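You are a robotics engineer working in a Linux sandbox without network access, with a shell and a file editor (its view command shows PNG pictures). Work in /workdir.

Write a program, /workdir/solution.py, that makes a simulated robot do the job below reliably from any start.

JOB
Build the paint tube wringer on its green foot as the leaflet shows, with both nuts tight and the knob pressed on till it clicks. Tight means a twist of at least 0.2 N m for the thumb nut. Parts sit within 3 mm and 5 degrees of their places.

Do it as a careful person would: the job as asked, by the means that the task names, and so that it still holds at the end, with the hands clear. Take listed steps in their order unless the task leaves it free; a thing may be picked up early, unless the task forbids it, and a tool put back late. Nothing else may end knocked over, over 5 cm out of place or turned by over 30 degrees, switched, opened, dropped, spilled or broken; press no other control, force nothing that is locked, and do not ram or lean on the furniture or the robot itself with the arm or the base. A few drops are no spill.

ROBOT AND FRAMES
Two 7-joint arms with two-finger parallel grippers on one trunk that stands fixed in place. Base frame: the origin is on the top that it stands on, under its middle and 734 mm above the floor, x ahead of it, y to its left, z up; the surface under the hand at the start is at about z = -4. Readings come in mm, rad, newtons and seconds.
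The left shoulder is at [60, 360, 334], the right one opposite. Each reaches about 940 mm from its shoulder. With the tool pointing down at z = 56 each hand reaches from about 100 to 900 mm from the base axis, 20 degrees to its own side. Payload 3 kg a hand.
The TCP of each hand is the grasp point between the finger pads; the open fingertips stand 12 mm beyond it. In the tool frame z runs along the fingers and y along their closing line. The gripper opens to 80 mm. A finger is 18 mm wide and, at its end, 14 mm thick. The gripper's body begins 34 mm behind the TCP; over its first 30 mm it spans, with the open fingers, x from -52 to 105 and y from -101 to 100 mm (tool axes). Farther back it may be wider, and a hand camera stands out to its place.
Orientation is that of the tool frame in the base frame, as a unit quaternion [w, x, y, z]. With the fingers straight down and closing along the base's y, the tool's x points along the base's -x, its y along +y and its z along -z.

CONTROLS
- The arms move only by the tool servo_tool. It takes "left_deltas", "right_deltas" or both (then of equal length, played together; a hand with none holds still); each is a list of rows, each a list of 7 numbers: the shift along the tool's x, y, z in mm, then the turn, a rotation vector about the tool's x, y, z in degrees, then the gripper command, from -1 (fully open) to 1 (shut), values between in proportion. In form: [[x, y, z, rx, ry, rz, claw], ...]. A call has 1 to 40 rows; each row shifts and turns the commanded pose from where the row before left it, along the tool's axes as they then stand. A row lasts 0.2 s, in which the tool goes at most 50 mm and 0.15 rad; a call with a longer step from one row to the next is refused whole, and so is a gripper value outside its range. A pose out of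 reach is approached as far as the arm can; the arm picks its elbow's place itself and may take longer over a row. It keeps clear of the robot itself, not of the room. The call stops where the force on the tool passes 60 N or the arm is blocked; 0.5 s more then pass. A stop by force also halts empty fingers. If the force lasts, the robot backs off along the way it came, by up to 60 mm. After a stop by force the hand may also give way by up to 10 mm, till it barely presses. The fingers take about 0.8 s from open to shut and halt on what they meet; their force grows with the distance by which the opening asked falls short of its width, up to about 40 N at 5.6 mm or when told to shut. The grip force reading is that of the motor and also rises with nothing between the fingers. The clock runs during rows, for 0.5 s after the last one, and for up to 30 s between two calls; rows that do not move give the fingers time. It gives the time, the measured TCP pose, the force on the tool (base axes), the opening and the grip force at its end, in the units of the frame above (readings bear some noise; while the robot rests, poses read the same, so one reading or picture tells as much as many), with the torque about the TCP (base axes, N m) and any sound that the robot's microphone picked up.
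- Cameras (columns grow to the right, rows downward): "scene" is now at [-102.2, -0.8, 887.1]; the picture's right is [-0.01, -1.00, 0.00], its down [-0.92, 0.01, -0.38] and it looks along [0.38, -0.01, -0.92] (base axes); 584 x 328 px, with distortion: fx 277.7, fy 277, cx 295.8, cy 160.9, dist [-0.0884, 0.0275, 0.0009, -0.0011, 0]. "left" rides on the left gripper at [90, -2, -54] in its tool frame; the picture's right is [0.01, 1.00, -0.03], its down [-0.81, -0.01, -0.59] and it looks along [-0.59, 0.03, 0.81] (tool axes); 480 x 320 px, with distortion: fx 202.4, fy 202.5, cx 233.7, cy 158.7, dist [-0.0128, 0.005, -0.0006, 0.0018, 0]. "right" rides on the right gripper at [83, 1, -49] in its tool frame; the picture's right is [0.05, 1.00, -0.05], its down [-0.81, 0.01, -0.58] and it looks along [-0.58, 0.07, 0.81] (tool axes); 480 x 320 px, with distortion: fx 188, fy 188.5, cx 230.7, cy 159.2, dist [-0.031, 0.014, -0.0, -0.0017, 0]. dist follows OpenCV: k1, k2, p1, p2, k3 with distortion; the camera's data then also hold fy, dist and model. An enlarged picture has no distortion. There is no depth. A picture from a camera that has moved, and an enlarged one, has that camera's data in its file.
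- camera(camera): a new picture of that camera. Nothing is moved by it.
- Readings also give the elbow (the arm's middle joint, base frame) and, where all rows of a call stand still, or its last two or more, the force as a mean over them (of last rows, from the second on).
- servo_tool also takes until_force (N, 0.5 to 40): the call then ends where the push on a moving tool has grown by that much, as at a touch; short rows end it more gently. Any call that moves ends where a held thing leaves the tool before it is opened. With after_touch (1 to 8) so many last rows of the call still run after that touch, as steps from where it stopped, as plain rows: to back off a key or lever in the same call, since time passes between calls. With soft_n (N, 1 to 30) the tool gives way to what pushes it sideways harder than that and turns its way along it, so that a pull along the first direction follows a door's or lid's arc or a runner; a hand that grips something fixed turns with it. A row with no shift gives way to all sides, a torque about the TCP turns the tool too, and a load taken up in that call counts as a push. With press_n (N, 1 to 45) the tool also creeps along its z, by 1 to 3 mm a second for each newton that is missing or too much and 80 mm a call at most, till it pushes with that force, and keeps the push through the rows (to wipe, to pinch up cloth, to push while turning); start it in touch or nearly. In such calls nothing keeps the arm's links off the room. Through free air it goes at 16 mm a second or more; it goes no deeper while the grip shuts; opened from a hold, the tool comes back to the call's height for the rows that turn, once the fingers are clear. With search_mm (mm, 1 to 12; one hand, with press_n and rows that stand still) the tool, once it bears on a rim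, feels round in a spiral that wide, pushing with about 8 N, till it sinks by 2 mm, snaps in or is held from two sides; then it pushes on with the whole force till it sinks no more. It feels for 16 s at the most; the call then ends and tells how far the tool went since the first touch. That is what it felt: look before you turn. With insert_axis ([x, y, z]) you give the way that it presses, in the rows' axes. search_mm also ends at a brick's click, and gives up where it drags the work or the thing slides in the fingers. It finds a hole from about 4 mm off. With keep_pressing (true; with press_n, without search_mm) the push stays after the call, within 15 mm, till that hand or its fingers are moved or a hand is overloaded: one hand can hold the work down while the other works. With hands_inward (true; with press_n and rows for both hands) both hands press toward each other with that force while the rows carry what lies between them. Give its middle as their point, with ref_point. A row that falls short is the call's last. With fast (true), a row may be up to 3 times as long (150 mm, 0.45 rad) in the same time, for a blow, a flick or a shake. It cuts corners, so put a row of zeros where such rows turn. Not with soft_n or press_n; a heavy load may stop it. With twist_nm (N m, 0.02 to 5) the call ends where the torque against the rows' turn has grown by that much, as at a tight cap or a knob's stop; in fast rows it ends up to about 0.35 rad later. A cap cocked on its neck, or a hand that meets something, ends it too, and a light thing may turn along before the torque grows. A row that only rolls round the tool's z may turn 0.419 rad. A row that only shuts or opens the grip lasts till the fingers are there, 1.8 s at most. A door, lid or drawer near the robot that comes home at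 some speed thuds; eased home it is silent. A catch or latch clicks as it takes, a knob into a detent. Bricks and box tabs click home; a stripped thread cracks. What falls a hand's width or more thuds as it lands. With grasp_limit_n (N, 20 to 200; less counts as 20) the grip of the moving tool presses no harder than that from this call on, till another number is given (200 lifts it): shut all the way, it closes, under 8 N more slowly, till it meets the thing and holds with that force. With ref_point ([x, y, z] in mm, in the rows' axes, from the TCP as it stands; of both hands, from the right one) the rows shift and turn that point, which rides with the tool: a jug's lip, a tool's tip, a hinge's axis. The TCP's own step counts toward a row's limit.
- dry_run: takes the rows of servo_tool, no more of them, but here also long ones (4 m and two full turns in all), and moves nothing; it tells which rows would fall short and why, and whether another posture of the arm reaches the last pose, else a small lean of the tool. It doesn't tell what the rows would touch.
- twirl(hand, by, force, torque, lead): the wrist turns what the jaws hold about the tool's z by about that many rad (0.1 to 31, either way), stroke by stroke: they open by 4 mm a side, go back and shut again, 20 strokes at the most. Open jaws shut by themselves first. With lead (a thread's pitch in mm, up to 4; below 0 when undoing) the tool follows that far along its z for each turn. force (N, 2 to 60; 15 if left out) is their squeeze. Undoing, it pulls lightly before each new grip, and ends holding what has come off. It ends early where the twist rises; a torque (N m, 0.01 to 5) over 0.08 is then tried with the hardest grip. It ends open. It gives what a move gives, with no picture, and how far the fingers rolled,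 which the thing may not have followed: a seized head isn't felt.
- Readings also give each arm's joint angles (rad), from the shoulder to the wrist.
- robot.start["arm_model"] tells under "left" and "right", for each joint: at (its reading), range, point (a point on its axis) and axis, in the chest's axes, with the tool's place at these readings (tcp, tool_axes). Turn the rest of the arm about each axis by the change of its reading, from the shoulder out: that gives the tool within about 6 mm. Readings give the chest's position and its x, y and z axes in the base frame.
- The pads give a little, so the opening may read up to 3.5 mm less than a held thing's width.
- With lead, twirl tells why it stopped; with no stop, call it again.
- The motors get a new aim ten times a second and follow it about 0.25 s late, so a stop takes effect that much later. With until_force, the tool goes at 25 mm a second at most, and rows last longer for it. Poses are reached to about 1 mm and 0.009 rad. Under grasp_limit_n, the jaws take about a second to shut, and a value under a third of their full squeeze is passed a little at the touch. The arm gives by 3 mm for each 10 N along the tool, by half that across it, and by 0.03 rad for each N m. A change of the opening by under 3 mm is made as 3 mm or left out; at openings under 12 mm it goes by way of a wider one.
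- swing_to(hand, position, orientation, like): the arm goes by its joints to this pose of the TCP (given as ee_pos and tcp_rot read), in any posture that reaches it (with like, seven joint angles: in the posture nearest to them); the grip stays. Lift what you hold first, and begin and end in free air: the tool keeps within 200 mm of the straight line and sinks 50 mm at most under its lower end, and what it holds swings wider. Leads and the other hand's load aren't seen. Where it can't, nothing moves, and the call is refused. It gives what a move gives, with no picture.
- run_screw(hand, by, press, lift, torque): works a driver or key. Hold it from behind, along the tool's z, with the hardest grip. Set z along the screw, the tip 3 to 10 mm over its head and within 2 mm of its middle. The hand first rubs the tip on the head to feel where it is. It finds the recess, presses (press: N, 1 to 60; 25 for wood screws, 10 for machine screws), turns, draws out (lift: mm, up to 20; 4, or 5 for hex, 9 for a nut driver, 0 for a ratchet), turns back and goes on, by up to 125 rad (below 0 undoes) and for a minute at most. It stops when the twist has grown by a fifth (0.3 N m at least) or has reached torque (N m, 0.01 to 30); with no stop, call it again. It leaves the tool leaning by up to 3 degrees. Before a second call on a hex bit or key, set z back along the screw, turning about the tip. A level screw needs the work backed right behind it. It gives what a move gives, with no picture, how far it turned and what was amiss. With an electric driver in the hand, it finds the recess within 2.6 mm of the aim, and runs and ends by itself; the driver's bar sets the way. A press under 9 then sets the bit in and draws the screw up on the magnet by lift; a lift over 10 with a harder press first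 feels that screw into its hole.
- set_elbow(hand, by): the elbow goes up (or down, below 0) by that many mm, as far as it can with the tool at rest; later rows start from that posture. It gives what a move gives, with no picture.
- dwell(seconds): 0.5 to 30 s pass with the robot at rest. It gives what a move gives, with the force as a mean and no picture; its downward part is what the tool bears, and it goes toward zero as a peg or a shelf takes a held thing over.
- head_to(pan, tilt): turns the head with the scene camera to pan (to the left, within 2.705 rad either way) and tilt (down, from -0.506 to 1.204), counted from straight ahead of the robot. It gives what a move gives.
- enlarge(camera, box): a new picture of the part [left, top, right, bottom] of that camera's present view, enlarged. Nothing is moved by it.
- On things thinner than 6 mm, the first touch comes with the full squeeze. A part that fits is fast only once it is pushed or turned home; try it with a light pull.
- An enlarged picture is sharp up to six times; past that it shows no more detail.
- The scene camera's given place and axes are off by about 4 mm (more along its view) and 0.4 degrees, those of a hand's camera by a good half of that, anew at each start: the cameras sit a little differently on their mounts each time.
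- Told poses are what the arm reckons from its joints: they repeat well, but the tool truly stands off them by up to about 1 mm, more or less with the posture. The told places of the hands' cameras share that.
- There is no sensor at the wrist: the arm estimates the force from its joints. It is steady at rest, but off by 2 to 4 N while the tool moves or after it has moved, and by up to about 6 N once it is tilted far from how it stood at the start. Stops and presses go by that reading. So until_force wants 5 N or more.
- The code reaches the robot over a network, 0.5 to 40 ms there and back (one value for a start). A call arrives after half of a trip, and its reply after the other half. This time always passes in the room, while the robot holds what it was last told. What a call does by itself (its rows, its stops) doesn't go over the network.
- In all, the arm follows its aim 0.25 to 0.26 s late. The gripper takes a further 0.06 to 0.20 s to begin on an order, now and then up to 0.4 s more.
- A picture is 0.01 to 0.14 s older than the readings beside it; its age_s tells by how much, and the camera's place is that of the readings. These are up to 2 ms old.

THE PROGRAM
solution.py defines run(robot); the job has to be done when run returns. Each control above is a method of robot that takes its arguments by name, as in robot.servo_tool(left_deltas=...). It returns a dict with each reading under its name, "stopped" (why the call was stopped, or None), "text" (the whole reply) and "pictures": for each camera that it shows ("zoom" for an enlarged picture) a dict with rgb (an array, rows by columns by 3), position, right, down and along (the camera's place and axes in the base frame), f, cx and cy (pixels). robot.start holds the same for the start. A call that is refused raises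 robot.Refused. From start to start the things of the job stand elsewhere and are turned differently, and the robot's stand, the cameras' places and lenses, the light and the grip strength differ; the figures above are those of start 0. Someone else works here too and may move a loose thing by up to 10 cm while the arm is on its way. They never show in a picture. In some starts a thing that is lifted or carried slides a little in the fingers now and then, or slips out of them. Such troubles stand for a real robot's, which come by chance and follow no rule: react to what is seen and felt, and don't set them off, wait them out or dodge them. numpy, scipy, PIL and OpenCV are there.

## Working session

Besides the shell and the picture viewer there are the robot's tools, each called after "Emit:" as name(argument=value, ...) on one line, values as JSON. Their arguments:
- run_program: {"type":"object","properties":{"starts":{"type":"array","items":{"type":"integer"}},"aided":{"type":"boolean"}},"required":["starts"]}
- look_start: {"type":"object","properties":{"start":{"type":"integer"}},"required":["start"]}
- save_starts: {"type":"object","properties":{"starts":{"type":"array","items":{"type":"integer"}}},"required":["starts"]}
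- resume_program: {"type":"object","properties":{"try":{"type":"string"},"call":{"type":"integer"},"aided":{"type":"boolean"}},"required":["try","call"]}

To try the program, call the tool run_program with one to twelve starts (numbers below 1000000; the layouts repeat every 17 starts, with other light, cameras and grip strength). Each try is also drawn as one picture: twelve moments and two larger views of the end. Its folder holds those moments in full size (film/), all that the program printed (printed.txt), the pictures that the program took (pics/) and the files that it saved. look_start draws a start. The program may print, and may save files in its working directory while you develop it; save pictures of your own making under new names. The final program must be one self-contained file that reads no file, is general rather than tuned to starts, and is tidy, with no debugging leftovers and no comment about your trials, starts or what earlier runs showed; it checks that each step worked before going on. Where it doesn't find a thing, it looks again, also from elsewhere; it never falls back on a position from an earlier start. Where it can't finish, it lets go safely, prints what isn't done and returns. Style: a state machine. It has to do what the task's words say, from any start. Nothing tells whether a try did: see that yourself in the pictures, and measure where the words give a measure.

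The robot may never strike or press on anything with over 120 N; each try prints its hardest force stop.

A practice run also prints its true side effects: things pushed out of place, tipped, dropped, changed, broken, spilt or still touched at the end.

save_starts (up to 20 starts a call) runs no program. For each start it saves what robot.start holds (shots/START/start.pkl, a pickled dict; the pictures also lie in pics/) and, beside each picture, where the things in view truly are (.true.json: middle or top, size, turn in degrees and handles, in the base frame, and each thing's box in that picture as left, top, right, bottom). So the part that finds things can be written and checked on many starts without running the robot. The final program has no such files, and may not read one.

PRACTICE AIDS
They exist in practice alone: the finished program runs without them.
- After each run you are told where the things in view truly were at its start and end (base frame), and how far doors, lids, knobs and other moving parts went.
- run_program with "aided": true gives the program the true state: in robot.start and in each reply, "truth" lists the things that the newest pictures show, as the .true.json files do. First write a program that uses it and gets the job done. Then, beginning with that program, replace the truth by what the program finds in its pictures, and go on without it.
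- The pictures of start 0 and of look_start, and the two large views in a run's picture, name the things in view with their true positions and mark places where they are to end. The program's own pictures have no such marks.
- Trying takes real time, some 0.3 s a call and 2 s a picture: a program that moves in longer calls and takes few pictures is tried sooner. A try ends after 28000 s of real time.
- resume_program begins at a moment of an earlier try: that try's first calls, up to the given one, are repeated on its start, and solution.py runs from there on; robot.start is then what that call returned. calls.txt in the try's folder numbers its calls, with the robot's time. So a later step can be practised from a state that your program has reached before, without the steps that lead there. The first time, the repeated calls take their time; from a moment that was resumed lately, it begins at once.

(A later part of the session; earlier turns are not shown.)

```bash
cd /workdir; ls; wc -l src/*.py; cat build.py
```

```text
__pycache__
build.py
data.py
dev.py
dimfit.py
footba.pkl
lib0.py
mont.py
pics
plantest.py
runs
scales.pkl
shots
sighttest.py
sol.py
solution.py
src
src_old
start0
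t1.py
t2.py
t3.py
t4.py
t5.py
t6.py
t7.py
t8.py
t9.py
world.py
  226 src/a_geom.py
  185 src/b_parts.py
  174 src/c_vision.py
  103 src/e_arm.py
  135 src/f_robot.py
   99 src/g_room.py
  173 src/h_sight.py
  231 src/i_plan.py
  144 src/k_job.py
   44 src/zz_dev.py
 1514 total
import glob,sys
def source(dev=True,upto='zzzz'):
    fs=[f for f in sorted(glob.glob('/workdir/src/*.py')) if (dev or 'zz_' not in f) and f.split('/')[-1]<upto]
    return ''.join(l for f in fs for l in open(f) if dev or not l.rstrip().endswith('# DEV'))
if __name__=='__main__':
    s=source('final' not in sys.argv)
    for a in sys.argv[1:]:
        if a.endswith('.py'): s+='\n'+open(a).read()
    open('/workdir/solution.py','w').write(s.rstrip('\n')+'\n'); compile(s,'solution.py','exec')
    open('/workdir/sol.py','w').write(source(False))
```

```bash
cd /workdir; cat src/a_geom.py src/b_parts.py
```

```text
"""Builds the paint tube wringer on its green foot.

The parts are found by colour, measured by fitting edge models to enlarged pictures, and moved along
paths that are checked against a model of the scene. A state machine takes them in the leaflet's order.
Lengths are in mm and angles in rad; a pose is a 4 x 4 matrix in the base frame unless said otherwise.
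"""
import copy
import functools
import itertools
import math
from dataclasses import dataclass

import cv2
import numpy as np
from scipy import ndimage
from scipy.sparse.csgraph import dijkstra
from scipy.spatial.transform import Rotation

HANDS = ("left", "right")
X, Y, Z = np.eye(3)
DEG = math.pi / 180


# ---------------------------------------------------------------------------------------- geometry

def shift(x=0.0, y=0.0, z=0.0):
    pose = np.eye(4)
    pose[:3, 3] = x, y, z
    return pose


def turn(vector):
    pose = np.eye(4)
    pose[:3, :3] = cv2.Rodrigues(np.asarray(vector, float))[0]
    return pose


def frame(axes, origin=(0, 0, 0)):
    """The pose with these axes as its columns, made exactly orthogonal."""
    u, _, vt = np.linalg.svd(np.asarray(axes, float))
    pose = shift(*origin)
    pose[:3, :3] = u @ vt
    return pose


def inverse(pose):
    result = np.eye(4)
    result[:3, :3] = pose[:3, :3].T
    result[:3, 3] = -pose[:3, :3].T @ pose[:3, 3]
    return result


def apply(pose, points):
    return np.asarray(points, float) @ pose[:3, :3].T + pose[:3, 3]


def unit(vectors):
    return vectors / (np.linalg.norm(vectors, axis=-1, keepdims=True) + 1e-12)


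def turn_between(a, b):
    """The rotation vector, in base axes, that turns pose a as pose b is turned."""
    return Rotation.from_matrix(b[:3, :3] @ a[:3, :3].T).as_rotvec()


def nudged(pose, step=(0, 0, 0), rotation=(0, 0, 0)):
    """The pose shifted, and turned about its own origin, both in base axes."""
    result = turn(rotation) @ pose
    result[:3, 3] = pose[:3, 3] + step
    return result


def distance(a, b):
    return float(np.linalg.norm(a[:3, 3] - b[:3, 3]))


def angle_between(a, b):
    return float(np.linalg.norm(turn_between(a, b)))


class Solid:
    """A box or, if round, a cylinder about its z, given by its middle's pose and its half sizes."""

    def __init__(self, pose, half, is_round=False, berth=0.0):
        self.pose, self.half, self.is_round, self.berth = pose, np.asarray(half, float), is_round, berth

    def moved(self, pose):
        return Solid(pose @ self.pose, self.half, self.is_round)

    def local(self, points):
        return (points - self.pose[:3, 3]) @ self.pose[:3, :3]

    def gap(self, points):
        """Signed distance of the points from the surface, less the berth that it has to be given."""
        p = np.abs(self.local(points))
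        if self.is_round:
            q = np.stack([np.hypot(p[..., 0], p[..., 1]), p[..., 2]], -1) - self.half[1:]
        else:
            q = p - self.half
        return np.linalg.norm(np.maximum(q, 0), axis=-1) + np.minimum(q.max(-1), 0) - self.berth

    def corners(self):
        return apply(self.pose, self.half * list(itertools.product((-1, 1), repeat=3)))

    def skin(self, spacing):
        """Points all over the surface."""
        ticks = [np.linspace(-1, 1, math.ceil(2 * half / spacing) + 1) for half in self.half]
        grid = np.stack(np.meshgrid(*ticks), -1).reshape(-1, 3)
        grid = grid[np.abs(grid).max(1) == 1]
        if self.is_round:
            grid[:, :2] = unit(grid[:, :2]) * np.abs(grid[:, :2]).max(1, keepdims=True)
        return apply(self.pose, grid * self.half)

    def hides(self, eye, points, grow):
        """Which of the points the solid, grown by that much, hides from the eye."""
        half = np.maximum(self.half + grow, 1e-3)
        start = self.local(eye)
        ray = self.local(points) - start + 1e-9
        low, high = (-half - start) / ray, (half - start) / ray
        enter, leave = np.minimum(low, high), np.maximum(low, high)
        if self.is_round:
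            a, b = (ray[:, :2] ** 2).sum(1), ray[:, :2] @ start[:2]
            root = np.sqrt(np.maximum(b * b - a * (start[:2] @ start[:2] - half[0] ** 2), 0))
            enter[:, 0], leave[:, 0] = (-b - root) / a, (-b + root) / a
        return np.maximum(enter.max(1), 0) < np.minimum(leave.min(1), 1)


class Ball(Solid):
    def __init__(self, x, y, z, radius):
        super().__init__(shift(x, y, z), [radius] * 3)

    def gap(self, points):
        return np.linalg.norm(points - self.pose[:3, 3], axis=-1) - self.half[0]

    def hides(self, eye, points, grow):
        ray = points - eye
        share = np.clip(ray @ (self.pose[:3, 3] - eye) / (ray * ray).sum(1), 0, 1)
        return self.gap(eye + share[:, None] * ray) < grow


def box(low, high, berth=0.0):
    low, high = np.asarray(low, float), np.asarray(high, float)
    return Solid(shift(*(low + high) / 2), np.abs(high - low) / 2, False, berth)


def rod(x, y, radius, bottom, top, berth=0.0):
    return Solid(shift(x, y, (bottom + top) / 2), (radius, radius, abs(top - bottom) / 2), True, berth)


def gaps(points, solids, radii=0.0, far=40.0):
    """For each row of points, or of balls with these radii, the least gap to the solids, up to `far`."""
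    flat = points.reshape(-1, 3)
    reach = float(far + np.max(radii))
    found = np.full(len(flat), reach)
    low, high = flat.min(0), flat.max(0)
    for solid in solids:
        middle, extent = solid.pose[:3, 3], np.abs(solid.pose[:3, :3]) @ solid.half + reach + solid.berth
        if (middle + extent > low).all() and (middle - extent < high).all():
            near = np.flatnonzero(np.abs(flat[:, 2] - middle[2]) < extent[2])
            near = near[(np.abs(flat[near, :2] - middle[:2]) < extent[:2]).all(1)]
            found[near] = np.minimum(found[near], solid.gap(flat[near]))
    return np.minimum((found.reshape(points.shape[:-1]) - radii).min(-1), far)


def in_sight(eye, points, solids, grow=0.5):
    """Which of the points none of the solids hides from the eye."""
    return ~np.any([np.zeros(len(points), bool)] + [solid.hides(eye, points, grow) for solid in solids], axis=0)


class Shape:
    """A rigid thing in its own frame: its solids, and points along the edges that show in a picture."""

    def __init__(self, solids, spacing):
        self.solids, self.spacing = solids, spacing
        self.edges = np.zeros((0, 6))       # point, tangent
        self.flanks = np.zeros((0, 5))      # point on an axis along z, radius, growth of the radius

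    def steps(self, length, least=2):
        count = max(least, round(length / self.spacing))
        return (np.arange(count) + 0.5) / count

    def line(self, *corners):
        for a, b in zip(np.array(corners, float), np.array(corners[1:], float)):
            t = self.steps(np.linalg.norm(b - a))[:, None]
            self.edges = np.vstack([self.edges, np.hstack([a + t * (b - a), unit(b - a) + 0 * t])])

    def rectangle(self, x0, x1, y0, y1, z):
        self.line((x0, y0, z), (x1, y0, z), (x1, y1, z), (x0, y1, z), (x0, y0, z))

    def arc(self, middle, radius, u=X, v=Y, start=0.0, end=2 * math.pi):
        angle = start + (end - start) * self.steps(radius * (end - start), round(2.5 * (end - start)))[:, None]
        points = middle + radius * (np.cos(angle) * u + np.sin(angle) * v)
        self.edges = np.vstack([self.edges, np.hstack([points, np.cos(angle) * v - np.sin(angle) * u])])

    def lathe(self, x, y, *profile):
        """The outline of a turned surface, from (z, radius) pairs."""
        for (z0, r0), (z1, r1) in zip(profile, profile[1:]):
            rows = [(x, y, z0 + t * (z1 - z0), r0 + t * (r1 - r0), (r1 - r0) / (z1 - z0))
                    for t in self.steps(abs(z1 - z0))]
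            self.flanks = np.vstack([self.flanks, rows])

    def scaled(self, factor):
        result = Shape([Solid(nudged(s.pose, (factor - 1) * s.pose[:3, 3]), factor * s.half, s.is_round)
                        for s in self.solids], self.spacing)
        result.edges = self.edges * ([factor] * 3 + [1] * 3)
        result.flanks = self.flanks * ([factor] * 4 + [1])
        return result

    def at(self, pose):
        return [solid.moved(pose) for solid in self.solids]

    def outline(self, eye):
        """Points and tangents of the edges that show from the eye, all in the shape's frame."""
        middle, radius, growth = self.flanks[:, :3], self.flanks[:, 3], self.flanks[:, 4]
        sight = eye - middle
        cosine = (radius + growth * sight[:, 2]) / (np.hypot(sight[:, 0], sight[:, 1]) + 1e-9)
        rows = [self.edges]
        for side in (-1, 1):
            angle = np.arctan2(sight[:, 1], sight[:, 0]) + side * np.arccos(np.clip(cosine, -1, 1))
            out = np.stack([np.cos(angle), np.sin(angle), 0 * angle], -1)
            flank = np.hstack([middle + radius[:, None] * out, unit(Z + growth[:, None] * out)])
            rows.append(flank[np.abs(cosine) < 1])
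        rows = np.vstack(rows)
        rows = rows[in_sight(eye, rows[:, :3], self.solids, -0.2)]
        return rows[:, :3], rows[:, 3:]


# ---------------------------------------------------------------------------------------- the kit
# Sizes are those of a kit of scale 1; the scale of the kit at hand is measured.
# The foot's frame lies on its top face, with x away from the label.

POST_X, POST_Y, POST_RADIUS, POST_TOP, STUD_TOP = 15.0, 51.5, 4.0, 88.0, 104.0
FOOT_HALF = (57.0, 64.5, 6.0)
HOLE_RADIUS, GROOVE_RADIUS, SHAFT_RADIUS = 4.6, 5.4, 5.0
SHORT_SHAFT, LONG_SHAFT = 60.0, 84.0


def foot_shape():
    x, y, z = FOOT_HALF
    shape = Shape([box((-x, -y, -2 * z), (x, y, 0))], 3.0)
    shape.rectangle(-x, x, -y, y, -0.3)
    shape.rectangle(-52, -36, -35, 35, 0.7)
    for ahead, left in itertools.product((-1, 1), repeat=2):
        x, y = ahead * POST_X, left * POST_Y
        shape.solids.append(rod(x, y, POST_RADIUS, 0, POST_TOP - 2))
        shape.lathe(x, y, (8, POST_RADIUS), (POST_TOP - 2, POST_RADIUS))
        if ahead == left:
            shape.lathe(x, y, (POST_TOP - 2, POST_RADIUS), (POST_TOP, 2.5))
            shape.arc((x, y, POST_TOP), 2.5)
        else:
            shape.solids.append(rod(x, y, 3, POST_TOP - 3, STUD_TOP - 1.5))
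            shape.lathe(x, y, (POST_TOP, 3), (STUD_TOP - 1.5, 3), (STUD_TOP, 2))
            shape.arc((x, y, STUD_TOP), 2)
    return shape


def block_shape(z, groove_above, groove_below):
    x, y, r = 22.85, 6.85, GROOVE_RADIUS
    shape = Shape([box((-x, -y, -z), (-r, y, z)), box((r, -y, -z), (x, y, z)),
                   box((-x, -y, r * groove_below - z), (x, y, z - r * groove_above))], 2.0)
    for side, grooved in ((1, groove_above), (-1, groove_below)):
        for start, end in ((-x, -r), (r, x)) if grooved else ((-x, x),):
            shape.rectangle(start, end, -y, y, side * z)
        for face in (-1, 1):
            shape.arc((face * POST_X, 0, side * z), HOLE_RADIUS)
            shape.line((side * x, face * y, -z), (side * x, face * y, z))
            if grooved:
                shape.arc((0, face * y, side * z), r, X, -side * Z, 0, math.pi)
    return shape


def plate_shape():
    shape = Shape([box((-23.85, -61.85, -3.85), (23.85, 61.85, 3.85))], 3.0)
    for z in (-3.85, 3.85):
        shape.rectangle(-23.85, 23.85, -61.85, 61.85, z)
        for x, y in itertools.product((-POST_X, POST_X), (-POST_Y, POST_Y)):
            shape.arc((x, y, z), HOLE_RADIUS)
    return shape


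def roller_shape(end, chamfer):
    shape = Shape([rod(0, 0, 13.7, -43, 43), rod(0, 0, SHAFT_RADIUS, -SHORT_SHAFT, end - chamfer)], 2.5)
    shape.lathe(0, 0, (-43, 14), (43, 14))
    for shoulder, tip, cut in ((-43, -SHORT_SHAFT, 0), (43, end, chamfer)):
        shape.lathe(0, 0, (shoulder, SHAFT_RADIUS), (tip - cut, SHAFT_RADIUS))
        shape.arc((0, 0, shoulder), 13.6)
        shape.arc((0, 0, tip), SHAFT_RADIUS - cut)
    return shape


def nut_shape():
    shape = Shape([rod(0, 0, 13.05, -3, 7), rod(0, 0, 7.5, -7, 0)], 2.0)
    for z in (-3, 7):
        shape.line(*[(13.5 * math.cos(a), 13.5 * math.sin(a), z) for a in np.arange(15, 376, 30) * DEG])
    for z, radius in ((7, 3.35), (-7, 3.35), (-7, 7.5)):
        shape.arc((0, 0, z), radius)
    return shape


def knob_shape():
    shape = Shape([rod(0, 0, 19.3, -15, 5), rod(0, 0, 11.65, 0, 15)], 2.0)
    shape.lathe(0, 0, (-13.5, 20.65), (5.1, 20.65), (9, 11.65), (15, 11.65))
    for z, radius in ((15, 11.65), (15, 5.0), (9, 11.65), (5.1, 20.4), (-14.7, 19.3)):
        shape.arc((0, 0, z), radius)
    return shape


def leaflet_shape():
    """The sheet with its ruled panels; x runs up the sheet from the middle of its lower edge."""
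    shape = Shape([box((0, -210, -60), (298, 210, 0))], 9.0)
    shape.rectangle(0, 298, -210, 210, 0)
    for x in (4, 91, 178.5, 266.5):
        shape.line((x, -201.5, 0), (x, 201.5, 0))
    for y, start, end in ((201.5, 4, 266), (100.7, 4, 266), (0, 91, 266), (-50.4, 4, 91), (-100.7, 91, 266),
                          (-201.5, 4, 266)):
        shape.line((start, y, 0), (end, y, 0))
    return shape


def pads_shape(width):
    """The finger pads, in the tool frame."""
    shape = Shape([], 0.8)
    for side in (-1, 1):
        for line in (((8.76, 9.28, -5.2), (8.76, 9.28, 7)), ((7.8, 8.31, -5.91), (-7.8, 8.31, -5.91)),
                     ((-8.76, 8, -5.91), (-8.76, -0.2, -5.91), (-3, -0.2, -5.91)), ((7, 0.5, 10.64), (7, 7, 10.64))):
            shape.line(*[(x, side * (width / 2 + y), z) for x, y, z in line])
    return shape


def finger_solids(width):
    """The fingers, in the tool frame."""
    pieces = ((8.8, 0, 14, -6, 11.7), (10, 8, 21, -16, -6), (10.5, 12, 26, -34, -16))
    return [box((-x, side * (width / 2 + inner), back), (x, side * (width / 2 + outer), front))
            for side in (-1, 1) for x, inner, outer, back, front in pieces]


def gripper_solids(camera):
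    """The gripper's body, its side box and cable, the wrist, and the camera on its stalk, in the tool frame."""
    return [box((-21, -102, -60), (21, 102, -34)), box((-26, -102, -105), (26, 102, -60)),
            box((-52, -16, -80), (-20, 16, -44)), box((-15, -98, -130), (15, 98, -105)), rod(0, 0, 47, -170, -105),
            Solid(shift(55, 0, -84) @ turn(-25 * DEG * Y), (38, 9, 8)), box((-16, -16, -34), (16, 16, -1)).moved(camera)]


@dataclass(eq=False)
class Kind:
    """A kind of part."""
    name: str
    colour: str
    shape: Shape
    half: tuple                 # half sizes of the body that is gripped
    symmetries: list            # turns that leave it looking and working the same
    ups: tuple                  # its own directions that may point up at rest, the usual one first
    is_round: bool = False
    grip_z: float = 0.0         # where along its own z the pads take it
    grip_depth: float = 99.0    # the middle of the pads stays within this of its top
    levels: tuple = (0, 9)      # heights over the table at which it is looked for, the usual one first


def turns(count, flips=False):
    about_z = [turn(Z * 2 * math.pi * k / count) for k in range(count)]
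    return about_z + [pose @ turn(X * math.pi) for pose in about_z if flips]


LEAFLET = leaflet_shape()
FOOT = Kind("foot", "green", foot_shape(), FOOT_HALF, turns(1), (Z,))
SADDLE = Kind("brass saddle", "brass", block_shape(14.85, True, False), (23, 7, 15), turns(2), (Z, Y, -Z, X),
              grip_depth=4)
SPACER = Kind("spacer block", "black", block_shape(14.85, True, True), (23, 7, 15), turns(2, True), (Z, Y, X),
              grip_depth=4)
TOP_BLOCK = Kind("top block", "red", block_shape(9.85, False, True), (23, 7, 10), turns(2), (Z, Y, -Z, X),
                 grip_depth=6)
DRIVE_ROLLER = Kind("drive roller", "blue", roller_shape(LONG_SHAFT, 1.5), (13.7, 13.7, 43), turns(24), (X,), True,
                    grip_depth=12.5, levels=(7, 0))
TOP_ROLLER = Kind("top roller", "steel", roller_shape(SHORT_SHAFT, 0), (13.7, 13.7, 43), turns(24, True), (X,), True,
                  grip_depth=12.5, levels=(7, 0))
PLATE = Kind("bridge plate", "green", plate_shape(), (24, 62, 4), turns(2, True), (Z,), levels=(17, 8, 0))
NUT = Kind("thumb nut", "brass", nut_shape(), (13.2, 13.2, 7), turns(12), (Z, -Z, X), True)
KNOB = Kind("knob", "black", knob_shape(), (20.3, 20.3, 15), turns(24), (X, Z, -Z), True, grip_z=-5, levels=(7, 0))


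@dataclass(eq=False)
class Seat:
    """Where a part belongs, in the foot's frame."""
    name: str
    kind: Kind
    pose: np.ndarray
    travel: float               # from where the part first meets the posts or the shaft
    may_slide: float = 0.0      # the posts guide it well enough to be let go this far above its place
    way: tuple = (0, 0, 1)      # the side from which it comes


def leaflet_seats():
    """The seats in the order of the leaflet's steps."""
    sides = (("right", -1), ("left", 1))
    to_right = turn(X * math.pi / 2)

    def blocks(kind, bottom):
        return [Seat(f"{name} {kind.name}", kind, shift(0, side * POST_Y, bottom + kind.half[2]),
                     STUD_TOP - bottom, POST_TOP - bottom - 15) for name, side in sides]

    def roller(kind, height):
        return Seat(kind.name, kind, shift(z=height) @ to_right, STUD_TOP - height + SHAFT_RADIUS)

    nuts = [Seat(f"{name} {NUT.name}", NUT, shift(-side * POST_X, side * POST_Y, 95), STUD_TOP - POST_TOP)
            for name, side in sides]
    return [*blocks(SADDLE, 0), roller(DRIVE_ROLLER, 30), *blocks(SPACER, 30), roller(TOP_ROLLER, 60),
            *blocks(TOP_BLOCK, 60), Seat(PLATE.name, PLATE, shift(z=84), STUD_TOP - 80), *nuts,
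            Seat(KNOB.name, KNOB, shift(0, -79.3, 30) @ inverse(to_right), 21, way=(0, -1, 0))]


SEATS = leaflet_seats()
```

```bash
cd /workdir; cat src/c_vision.py src/e_arm.py src/f_robot.py
```

```text
# ---------------------------------------------------------------------------------------- edge fitting

class View:
    """A picture without distortion, its camera's pose, and the solids known to stand before it."""

    def __init__(self, picture, pose):
        self.rgb, self.pose, self.blockers = np.asarray(picture["rgb"]), pose, []
        self.f, self.centre = picture["f"], np.array([picture["cx"], picture["cy"]])
        self.eye = pose[:3, 3]
        self.size = np.array(self.rgb.shape[1::-1])
        smooth = cv2.GaussianBlur(self.rgb.astype(np.float32), (0, 0), 0.8)
        self.slopes = [cv2.Scharr(smooth, -1, *order, scale=1 / 32) for order in ((1, 0), (0, 1))]
        grain = float(np.median(np.linalg.norm(self.slopes[0][::3, ::3], axis=2)))
        self.faint = 2.5 * grain + 0.02 * cv2.blur(smooth.mean(2), (9, 9))
        self.charts = {}

    def project(self, points):
        local = (points - self.eye) @ self.pose[:3, :3]
        depth = np.maximum(local[..., 2:], 1.0)
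        return self.f * local[..., :2] / depth + self.centre

    def rays(self, pixels):
        flat = (np.asarray(pixels, float) - self.centre) / self.f
        return unit(flat @ self.pose[:3, :2].T + self.pose[:3, 2])

    def on_level(self, pixels, height):
        rays = self.rays(pixels)
        return self.eye + rays * (height - self.eye[2]) / np.minimum(rays[..., 2:], -1e-3)

    def pixels_per_mm(self, point):
        return self.f / max((point - self.eye) @ self.pose[:3, 2], 1.0)

    def behind(self, solids, place=None, radius=0.0):
        """The same view with these solids before it too, as far as they may hide anything near the place."""
        if place is None:
            ray = self.rays(self.size / 2)
            spread = math.acos(min(ray @ self.rays((0, 0)), ray @ self.rays(self.size)))
        else:
            ray, spread = unit(place - self.eye), math.asin(min(radius / np.linalg.norm(place - self.eye), 1))
        result = copy.copy(self)
        result.blockers = list(self.blockers)
        for solid in solids:
            line = solid.pose[:3, 3] - self.eye
            share = np.linalg.norm(solid.half) / np.linalg.norm(line)
            if share >= 1 or unit(line) @ ray > math.cos(spread + math.asin(share)):
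                result.blockers.append(solid)
        return result

    def shows(self, points, grow=0.5):
        pixels = self.project(points)
        return ((pixels > 3) & (pixels < self.size - 4)).all(1) & in_sight(self.eye, points, self.blockers, grow)

    def trace(self, shape, pose):
        """The visible edge points of the shape, with their pixels and their normals in the picture."""
        points, tangents = shape.outline(apply(inverse(pose), self.eye))
        points, tangents = apply(pose, points), tangents @ pose[:3, :3].T
        shown = self.shows(points)
        points, tangents = points[shown], tangents[shown]
        pixels = self.project(points)
        along = unit(self.project(points + 0.1 * tangents) - pixels)
        return points, pixels, along[:, ::-1] * (1, -1)

    def edges_across(self, pixels, normals, reach):
        """Offsets and strengths (0 to 1) of the picture's edges that cross each normal."""
        offsets = np.arange(-reach - 1, reach + 2, dtype=float)
        spots = (pixels[:, None] + offsets[:, None] * normals[:, None]).astype(np.float32)
        gx, gy, faint = [cv2.remap(image, spots, None, cv2.INTER_LINEAR, borderMode=cv2.BORDER_REPLICATE)
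                         for image in (*self.slopes, self.faint)]
        across = np.linalg.norm(gx * normals[:, None, :1] + gy * normals[:, None, 1:], axis=2)
        aligned = across ** 2 / ((gx ** 2 + gy ** 2).sum(2) + 1e-6)
        before, here, after = across[:, :-2], across[:, 1:-1], across[:, 2:]
        strength = (across ** 2 / (across ** 2 + faint ** 2 + 1e-6)) ** 2 * np.clip((aligned - 0.7) / 0.2, 0, 1)
        fine = np.clip(0.5 * (after - before) / (2 * here - before - after + 1e-6), -0.5, 0.5)
        return offsets[1:-1] + fine, strength[:, 1:-1] * ((here >= before) & (here > after))

    def nearness(self, step):
        """For eight directions, on a grid of that step, how near an edge across that direction is."""
        if step not in self.charts:
            gx, gy = self.slopes
            xx, xy, yy = (gx * gx).sum(2), (gx * gy).sum(2), (gy * gy).sum(2)
            angle, slope = 0.5 * np.arctan2(2 * xy, xx - yy), np.sqrt(xx + yy) / (self.faint + 1e-3)
            vector = [np.clip(100 * slope * wave(angle), -2e4, 2e4).astype(np.int16) for wave in (np.cos, np.sin)]
            ridge = cv2.Canny(*vector, 70, 110, L2gradient=True) > 0
            layers = []
            for direction in np.arange(8) * math.pi / 8:
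                aligned = ridge & (np.abs(np.cos(angle - direction)) > math.cos(22 * DEG))
                gaps = [cv2.distanceTransform(np.uint8(~edges), cv2.DIST_L2, 3)[::step, ::step]
                        for edges in (aligned, aligned & (slope > 3))]
                layers.append(np.exp(-0.5 * (np.minimum(gaps, 99) / (1.5 * step)) ** 2).mean(0))
            self.charts[step] = np.array(layers)
        return self.charts[step]

    def sensitivity(self, points, pixels, normals):
        """By how many pixels each point moves along its normal for 1 mm along each base axis."""
        depth = (points - self.eye) @ self.pose[:3, 2]
        local = np.column_stack([self.f * normals, -((pixels - self.centre) * normals).sum(1)])
        return local @ self.pose[:3, :3].T / depth[:, None]


def support(shape, pose, views, slack=0.25):
    """The share of the shape's visible edges that the pictures bear out; 0 if too few are in sight."""
    found = []
    for view in views:
        _, pixels, normals = view.trace(shape, pose)
        if len(pixels):
            near = max(0.9, slack * view.pixels_per_mm(pose[:3, 3]))
            offsets, strength = view.edges_across(pixels, normals, math.ceil(near))
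            found.extend(np.minimum(2 * (strength * (np.abs(offsets) < near)).max(1), 1))
    return float(np.sum(found) / max(len(found), 30))


def slide(shape, poses, view, reach, normal=Z, count=4, grain=0.5):
    """Slides each pose by up to `reach` mm, square to the normal, to match the picture; gives the best."""
    density = view.pixels_per_mm(poses[0][:3, 3])
    step = max(1, round(grain * density))
    span = min(math.ceil(reach * density / step), 70)
    charts = np.pad(view.nearness(step), ((0, 0), (span, span + 1), (span, span + 1)))
    windows = np.lib.stride_tricks.sliding_window_view(charts, (2 * span + 1,) * 2, (1, 2))
    found = []
    for pose in poses:
        _, pixels, normals = view.trace(shape, pose)
        column, row = np.round(pixels / step).astype(int).T
        direction = np.round(np.arctan2(normals[:, 1], normals[:, 0]) * 8 / math.pi).astype(int) % 8
        scores = windows[direction, row, column].sum(0) / max(len(pixels), 30)
        best = np.array(np.unravel_index(scores.argmax(), scores.shape))[::-1]
        ray = view.rays(view.project(pose[:3, 3]) + step * (best - span))
        middle = view.eye + ray * ((pose[:3, 3] - view.eye) @ normal) / (ray @ normal)
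        found.append((scores.max(), nudged(pose, middle - pose[:3, 3]) if len(pixels) else pose))
    return [pose for _, pose in sorted(found, key=lambda pair: -pair[0])[:count]]


def fit(shape, pose, views, doubt, reach=3.0):
    """Draws the shape onto the pictures' edges from within `reach` mm; gives its pose and its growth.

    `doubt` has as columns the ways in which the pose may be off, each as shift (3), turn (3), growth (1).
    """
    state, first, growth = np.zeros(doubt.shape[1]), pose, 1.0
    for span in (reach, reach / 2, reach / 4, 0.0):
        rows, offsets, strengths, spans = [], [], [], []
        pixel_spans = [max(3, round(span * view.pixels_per_mm(pose[:3, 3]))) for view in views]
        for view, pixel_span in zip(views, pixel_spans):
            points, pixels, normals = view.trace(shape.scaled(growth), pose)
            if len(points):
                pull, arm = view.sensitivity(points, pixels, normals), points - pose[:3, 3]
                rows.append(np.column_stack([pull, np.cross(arm, pull), (arm * pull).sum(1)]) @ doubt)
                offset, strength = view.edges_across(pixels, normals, min(max(pixel_spans), 80))
                offsets.append(offset)
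                strengths.append(strength)
                spans.append(np.full(len(points), pixel_span))
        if not rows:
            break
        rows, offsets, strengths, spans = map(np.concatenate, (rows, offsets, strengths, spans))
        offsets = offsets + (rows @ state)[:, None]
        for share in np.geomspace(0.5, 0.17, 8):
            width = share * spans
            weights = strengths * np.exp(-0.5 * ((offsets - (rows @ state)[:, None]) / width[:, None]) ** 2)
            total = weights.sum(1)
            wanted = (weights * offsets).sum(1) / (total + 1e-9)
            weighted = rows.T * (total / (total + 0.2) / (2.5 * width) ** 2)
            state = np.linalg.solve(weighted @ rows + np.eye(len(state)), weighted @ wanted)
        change = doubt @ state
        pose, growth = nudged(first, change[:3], change[3:6]), 1 + change[6]
    return pose, growth


def doubts(step, degrees, growth=0.0, axes=np.eye(4)):
    """The `doubt` of a fit, from shifts along and turns about the axes of a pose."""
    result = np.zeros((7, 7))
    result[:3, :3] = axes[:3, :3] * step
    result[3:6, 3:6] = axes[:3, :3] * np.multiply(degrees, DEG)
    result[6, 6] = growth
    return result


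# ---------------------------------------------------------------------------------------- the arms

def spins(axis, angles):
    """Rotation matrices about one axis."""
    cross = np.cross(np.eye(3), axis)
    angles = np.asarray(angles)[..., None, None]
    return np.eye(3) + np.sin(angles) * cross + (1 - np.cos(angles)) * (cross @ cross)


def angle_about(axis, source, target):
    """The turn about the axis that brings source nearest to target."""
    return np.arctan2(np.cross(source, target) @ axis,
                      (source * target).sum(-1) - (source @ axis) * (target @ axis))


def two_angles(outer, inner, source, target, branch):
    """The turns about two axes at right angles that bring source to target, or NaN."""
    a, b = target @ outer, source @ inner
    rest = (target * target).sum(-1) - a * a - b * b
    between = (a[..., None] * outer + b[..., None] * inner
               + (branch * np.sqrt(np.where(rest < 0, np.nan, rest)))[..., None] * np.cross(outer, inner))
    return angle_about(outer, between, target), angle_about(inner, source, between)


def balls(a, b, radius, count):
    """A row of balls from a to b, each as x, y, z, radius."""
    return np.column_stack([np.linspace(a, b, count), np.full(count, radius)])


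class Arm:
    """One arm's kinematics. A posture is its seven joint angles; methods take arrays of postures."""

    def __init__(self, model, chest, side):
        self.rest, self.limits = np.array(model["at"]), np.array(model["range"])
        self.points = apply(chest, model["point"])
        self.axes = unit(np.array(model["axis"]) @ chest[:3, :3].T)
        self.rest_tool = chest @ frame(np.transpose(model["tool_axes"]), model["tcp"])
        shoulder, _, upper, elbow, wrist, _, flange = self.points
        fore = self.axes[4] * np.sign((wrist - elbow) @ self.axes[4])
        hinge, down = -side * self.axes[5], self.rest_tool[:3, 2]
        self.shoulder = shoulder
        self.links = [
            (1, balls(shoulder - 65 * self.axes[1], shoulder + 65 * self.axes[1], 64, 3)),
            (2, balls(0.75 * shoulder + 0.25 * upper, 0.2 * shoulder + 0.8 * upper, 64, 4)),
            (3, balls(elbow - 55 * self.axes[3], elbow + 55 * self.axes[3], 60, 3)),
            (4, balls(wrist - 320 * fore, wrist - 200 * fore, 60, 3)),
            (4, balls(wrist - 160 * fore + 50 * hinge, wrist + 78 * hinge, 52, 4)),
            (5, balls(wrist + 5 * hinge, flange - 112 * down, 55, 3)),
            (6, balls(flange - 142 * down, flange - 37 * down, 47, 4))]

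    def motions(self, postures):
        """How each link is moved from where it rests."""
        motion, result = np.eye(4), []
        for axis, point, angles in zip(self.axes, self.points, (postures - self.rest).T):
            step = np.tile(np.eye(4), (len(postures), 1, 1))
            step[:, :3, :3] = spins(axis, angles)
            step[:, :3, 3] = point - step[:, :3, :3] @ point
            motion = motion @ step
            result.append(motion)
        return result

    def tool(self, postures):
        return self.motions(postures)[-1] @ self.rest_tool

    def balls(self, postures):
        motions = self.motions(postures)
        return np.concatenate([moved_balls(motions[link], row) for link, row in self.links], 1)

    def postures(self, pose, margin=0.08):
        """Postures that put the tool at the pose, the most comfortable first."""
        last, wrist_branch, shoulder_branch = (grid.ravel() for grid in np.meshgrid(
            np.linspace(*self.limits[6], 120) - self.rest[6], (-1, 1), (-1, 1)))
        axes, (shoulder, _, _, elbow, wrist, _, flange) = self.axes, self.points
        whole = pose @ inverse(self.rest_tool)
        six = whole[:3, :3] @ spins(axes[6], -last)
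        span = apply(whole, flange) + six @ (wrist - flange) - shoulder
        upper, fore = np.linalg.norm(shoulder - elbow), np.linalg.norm(wrist - elbow)
        cosine = (upper ** 2 + fore ** 2 - (span ** 2).sum(1)) / (2 * upper * fore)
        fold = angle_about(axes[3], wrist - elbow, shoulder - elbow)
        fourth = fold - np.sign(fold) * np.arccos(np.where(np.abs(cosine) > 1, np.nan, cosine))
        fifth, sixth = two_angles(axes[4], axes[5], -np.einsum("nji,nj->ni", six, span),
                                  spins(axes[3], -fourth) @ (shoulder - elbow) + elbow - wrist, wrist_branch)
        three = six @ spins(axes[5], -sixth) @ spins(axes[4], -fifth) @ spins(axes[3], -fourth)
        first, second = two_angles(axes[0], axes[1], axes[2], three @ axes[2], shoulder_branch)
        third = angle_about(axes[2], axes[1], spins(axes[1], -second) @ spins(axes[0], -first) @ three @ axes[1])
        low, high = self.limits.T
        found = np.column_stack([first, second, third, fourth, fifth, sixth, last]) + self.rest
        found = low + (found[np.isfinite(found).all(1)] - low) % (2 * math.pi)
        found = found[((found > low + margin) & (found < high - margin)).all(1)]
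        return found[np.argsort(self.strain(found))]

    def strain(self, postures):
        """Grows with a twisted arm and with joints near their stops."""
        room = np.minimum(postures - self.limits[:, 0], self.limits[:, 1] - postures)
        return postures ** 2 @ (0.15, 0, 0.4, 0, 0.15, 0, 0) + 12 * (np.maximum(0.35 - room, 0) ** 2).sum(-1)


def moved_balls(poses, row):
    """The balls at each of the poses."""
    middles = np.einsum("nij,kj->nki", poses[:, :3, :3], row[:, :3]) + poses[:, None, :3, 3]
    return np.concatenate([middles, np.broadcast_to(row[:, 3:], (len(poses), len(row), 1))], 2)


# ---------------------------------------------------------------------------------------- the robot

WIDE_OPEN = 80.0
PARKED = np.array([-0.7, -0.8, 0, 2.5, 0, 1.44, -0.5])


def told_pose(picture):
    return frame(np.transpose([picture["right"], picture["down"], picture["along"]]), picture["position"])


class Camera:
    """Takes enlarged pictures. `error` leads from the camera's told pose to its true one."""

    def __init__(self, robot, name, picture):
        self.robot, self.name = robot, name
        self.told, self.error = told_pose(picture), np.eye(4)
        self.size = np.array(np.shape(picture["rgb"])[1::-1], float)
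        self.lens = np.array([[picture["f"], 0, picture["cx"]],
                              [0, picture.get("fy", picture["f"]), picture["cy"]], [0, 0, 1]], float)
        self.distortion = np.array(picture.get("dist", np.zeros(5)), float)

    def pixels(self, points):
        local = apply(inverse(self.told @ self.error), points)
        local[:, 2] = np.maximum(local[:, 2], 0.4 * np.hypot(local[:, 0], local[:, 1]) + 1)
        return cv2.projectPoints(local, np.zeros(3), np.zeros(3), self.lens, self.distortion)[0][:, 0]

    def covers(self, point):
        pixel = self.pixels([point])[0]
        return bool(((pixel > 8) & (pixel < self.size - 8)).all())

    def look(self, points=None, margin=0.0):
        """A view of the points with that margin round them, or of all that the camera sees."""
        middle, half = self.size / 2, self.size / 2
        if points is not None:
            around = np.reshape(points, (-1, 1, 3)) + margin * np.vstack([np.eye(3), -np.eye(3)]) @ self.told[:3, :3].T
            pixels = np.clip(self.pixels(around.reshape(-1, 3)), 0, self.size)
            half = half * max(1 / 6, *np.ptp(pixels, axis=0) / self.size)
            middle = np.clip((pixels.min(0) + pixels.max(0)) / 2, half, self.size - half)
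        corners = np.clip([middle - half, middle + half], 0, self.size)
        picture = self.robot.enlarge(camera=self.name, box=corners.ravel().tolist())["pictures"]["zoom"]
        return View(picture, self.told @ self.error @ inverse(self.told) @ told_pose(picture))


class Hand:
    """One arm with its gripper and camera, and its latest readings."""

    def __init__(self, robot, name):
        start = robot.start
        self.robot, self.name, self.side = robot, name, 1 if name == "left" else -1
        chest = frame(np.transpose(start["chest axes"]), start["chest position"])
        self.arm = Arm(start["arm_model"][name], chest, self.side)
        self.camera = Camera(robot, name, start["pictures"][name])
        self.mount = inverse(self.pose_in(start)) @ self.camera.told
        self.body = gripper_solids(self.mount)
        self.claw, self.parked = -1.0, PARKED
        self.read(start)
        self.aim = self.pose

    def pose_in(self, reply):
        w, x, y, z = reply[f"{self.name}_tcp_rot"]
        return frame(Rotation.from_quat([x, y, z, w]).as_matrix(), reply[f"{self.name}_ee_pos"])

    def read(self, reply):
        self.pose = self.pose_in(reply)
        self.posture = np.array(reply[f"{self.name}_joint angles"], float)
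        self.force = np.array(reply[f"{self.name}_wrist_force"], float)
        self.width = float(reply[f"{self.name}_width"])
        self.camera.told = self.pose @ self.mount
        return reply

    def solids(self, posture):
        tool = self.arm.tool(posture[None])[0]
        return ([Ball(*ball) for ball in self.arm.balls(posture[None])[0]]
                + [solid.moved(tool) for solid in finger_solids(self.width) + self.body])

    @functools.lru_cache(maxsize=None)
    def skin(self, width, spacing):
        """Points on the fingers and points on the rest of the gripper, in the tool frame."""
        return (np.vstack([solid.skin(0.7 * spacing) for solid in finger_solids(width)]),
                np.vstack([solid.skin(spacing) for solid in self.body]))

    def servo(self, rows, **options):
        rows = [[*map(float, row), self.claw] for row in rows]
        return self.read(self.robot.servo_tool(**{f"{self.name}_deltas": rows}, **options))

    def move(self, target, speed=100.0, **options):
        """Moves the tool straight to the target; tells whether it came there without a stop."""
        step = target[:3, 3] - self.aim[:3, 3]
        rotation = turn_between(self.aim, target) @ self.aim[:3, :3]
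        count = math.ceil(5 * max(np.linalg.norm(step), 200 * np.linalg.norm(rotation)) / speed)
        count = min(max(count, 1), 40)
        reply = self.servo([[*step @ (self.aim @ turn(rotation * k / count))[:3, :3] / count,
                             *rotation / DEG / count] for k in range(count)], **options)
        arrived = not reply["stopped"] and distance(self.pose, target) < 5
        self.aim = target if arrived else self.pose
        return arrived

    def swing(self, posture, pose=None):
        """Goes by the joints to the posture; tells whether it came there."""
        pose = self.arm.tool(posture[None])[0] if pose is None else pose
        x, y, z, w = Rotation.from_matrix(pose[:3, :3]).as_quat().tolist()
        reply = self.read(self.robot.swing_to(hand=self.name, position=pose[:3, 3].tolist(),
                                              orientation=[w, x, y, z], like=posture.tolist()))
        arrived = not reply["stopped"] and distance(self.pose, pose) < 5
        self.aim = pose if arrived else self.pose
        return arrived

    def set_jaws(self, width, **options):
        self.claw = float(np.clip(1 - 2 * width / WIDE_OPEN, -1, 1))
        return self.servo(np.zeros((3, 6)), **options)

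    def rest(self):
        return self.read(self.robot.dwell(seconds=0.5))

    def look(self, points=None, margin=0.0):
        fingers = [solid.moved(self.pose) for solid in finger_solids(self.width) + self.body[:1]]
        return self.camera.look(points, margin).behind(fingers)

    def calibrate(self):
        """Finds the camera's error from where it sees the open fingers; tells whether that worked."""
        pads = pads_shape(WIDE_OPEN)
        views = [self.camera.look(apply(self.pose, (0, side * (WIDE_OPEN / 2 + 5), 3)), 22) for side in (-1, 1)]
        along = self.camera.told[:3, 2]
        seeds = [nudged(self.pose, depth * along) for depth in np.linspace(-9, 9, 7)]
        fits = [fit(pads, seed, views, doubts(3, 0.15), reach=2.0)[0]
                for view in views for seed in slide(pads, seeds, view, 9, normal=along, count=7)]
        seen = max(fits, key=lambda pose: support(pads, pose, views))
        if support(pads, seen, views) < 0.7:
            return False
        self.camera.error = inverse(self.mount) @ inverse(seen) @ self.camera.told @ self.camera.error
        self.body = gripper_solids(self.mount @ self.camera.error)
        self.skin.cache_clear()
        return True
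```

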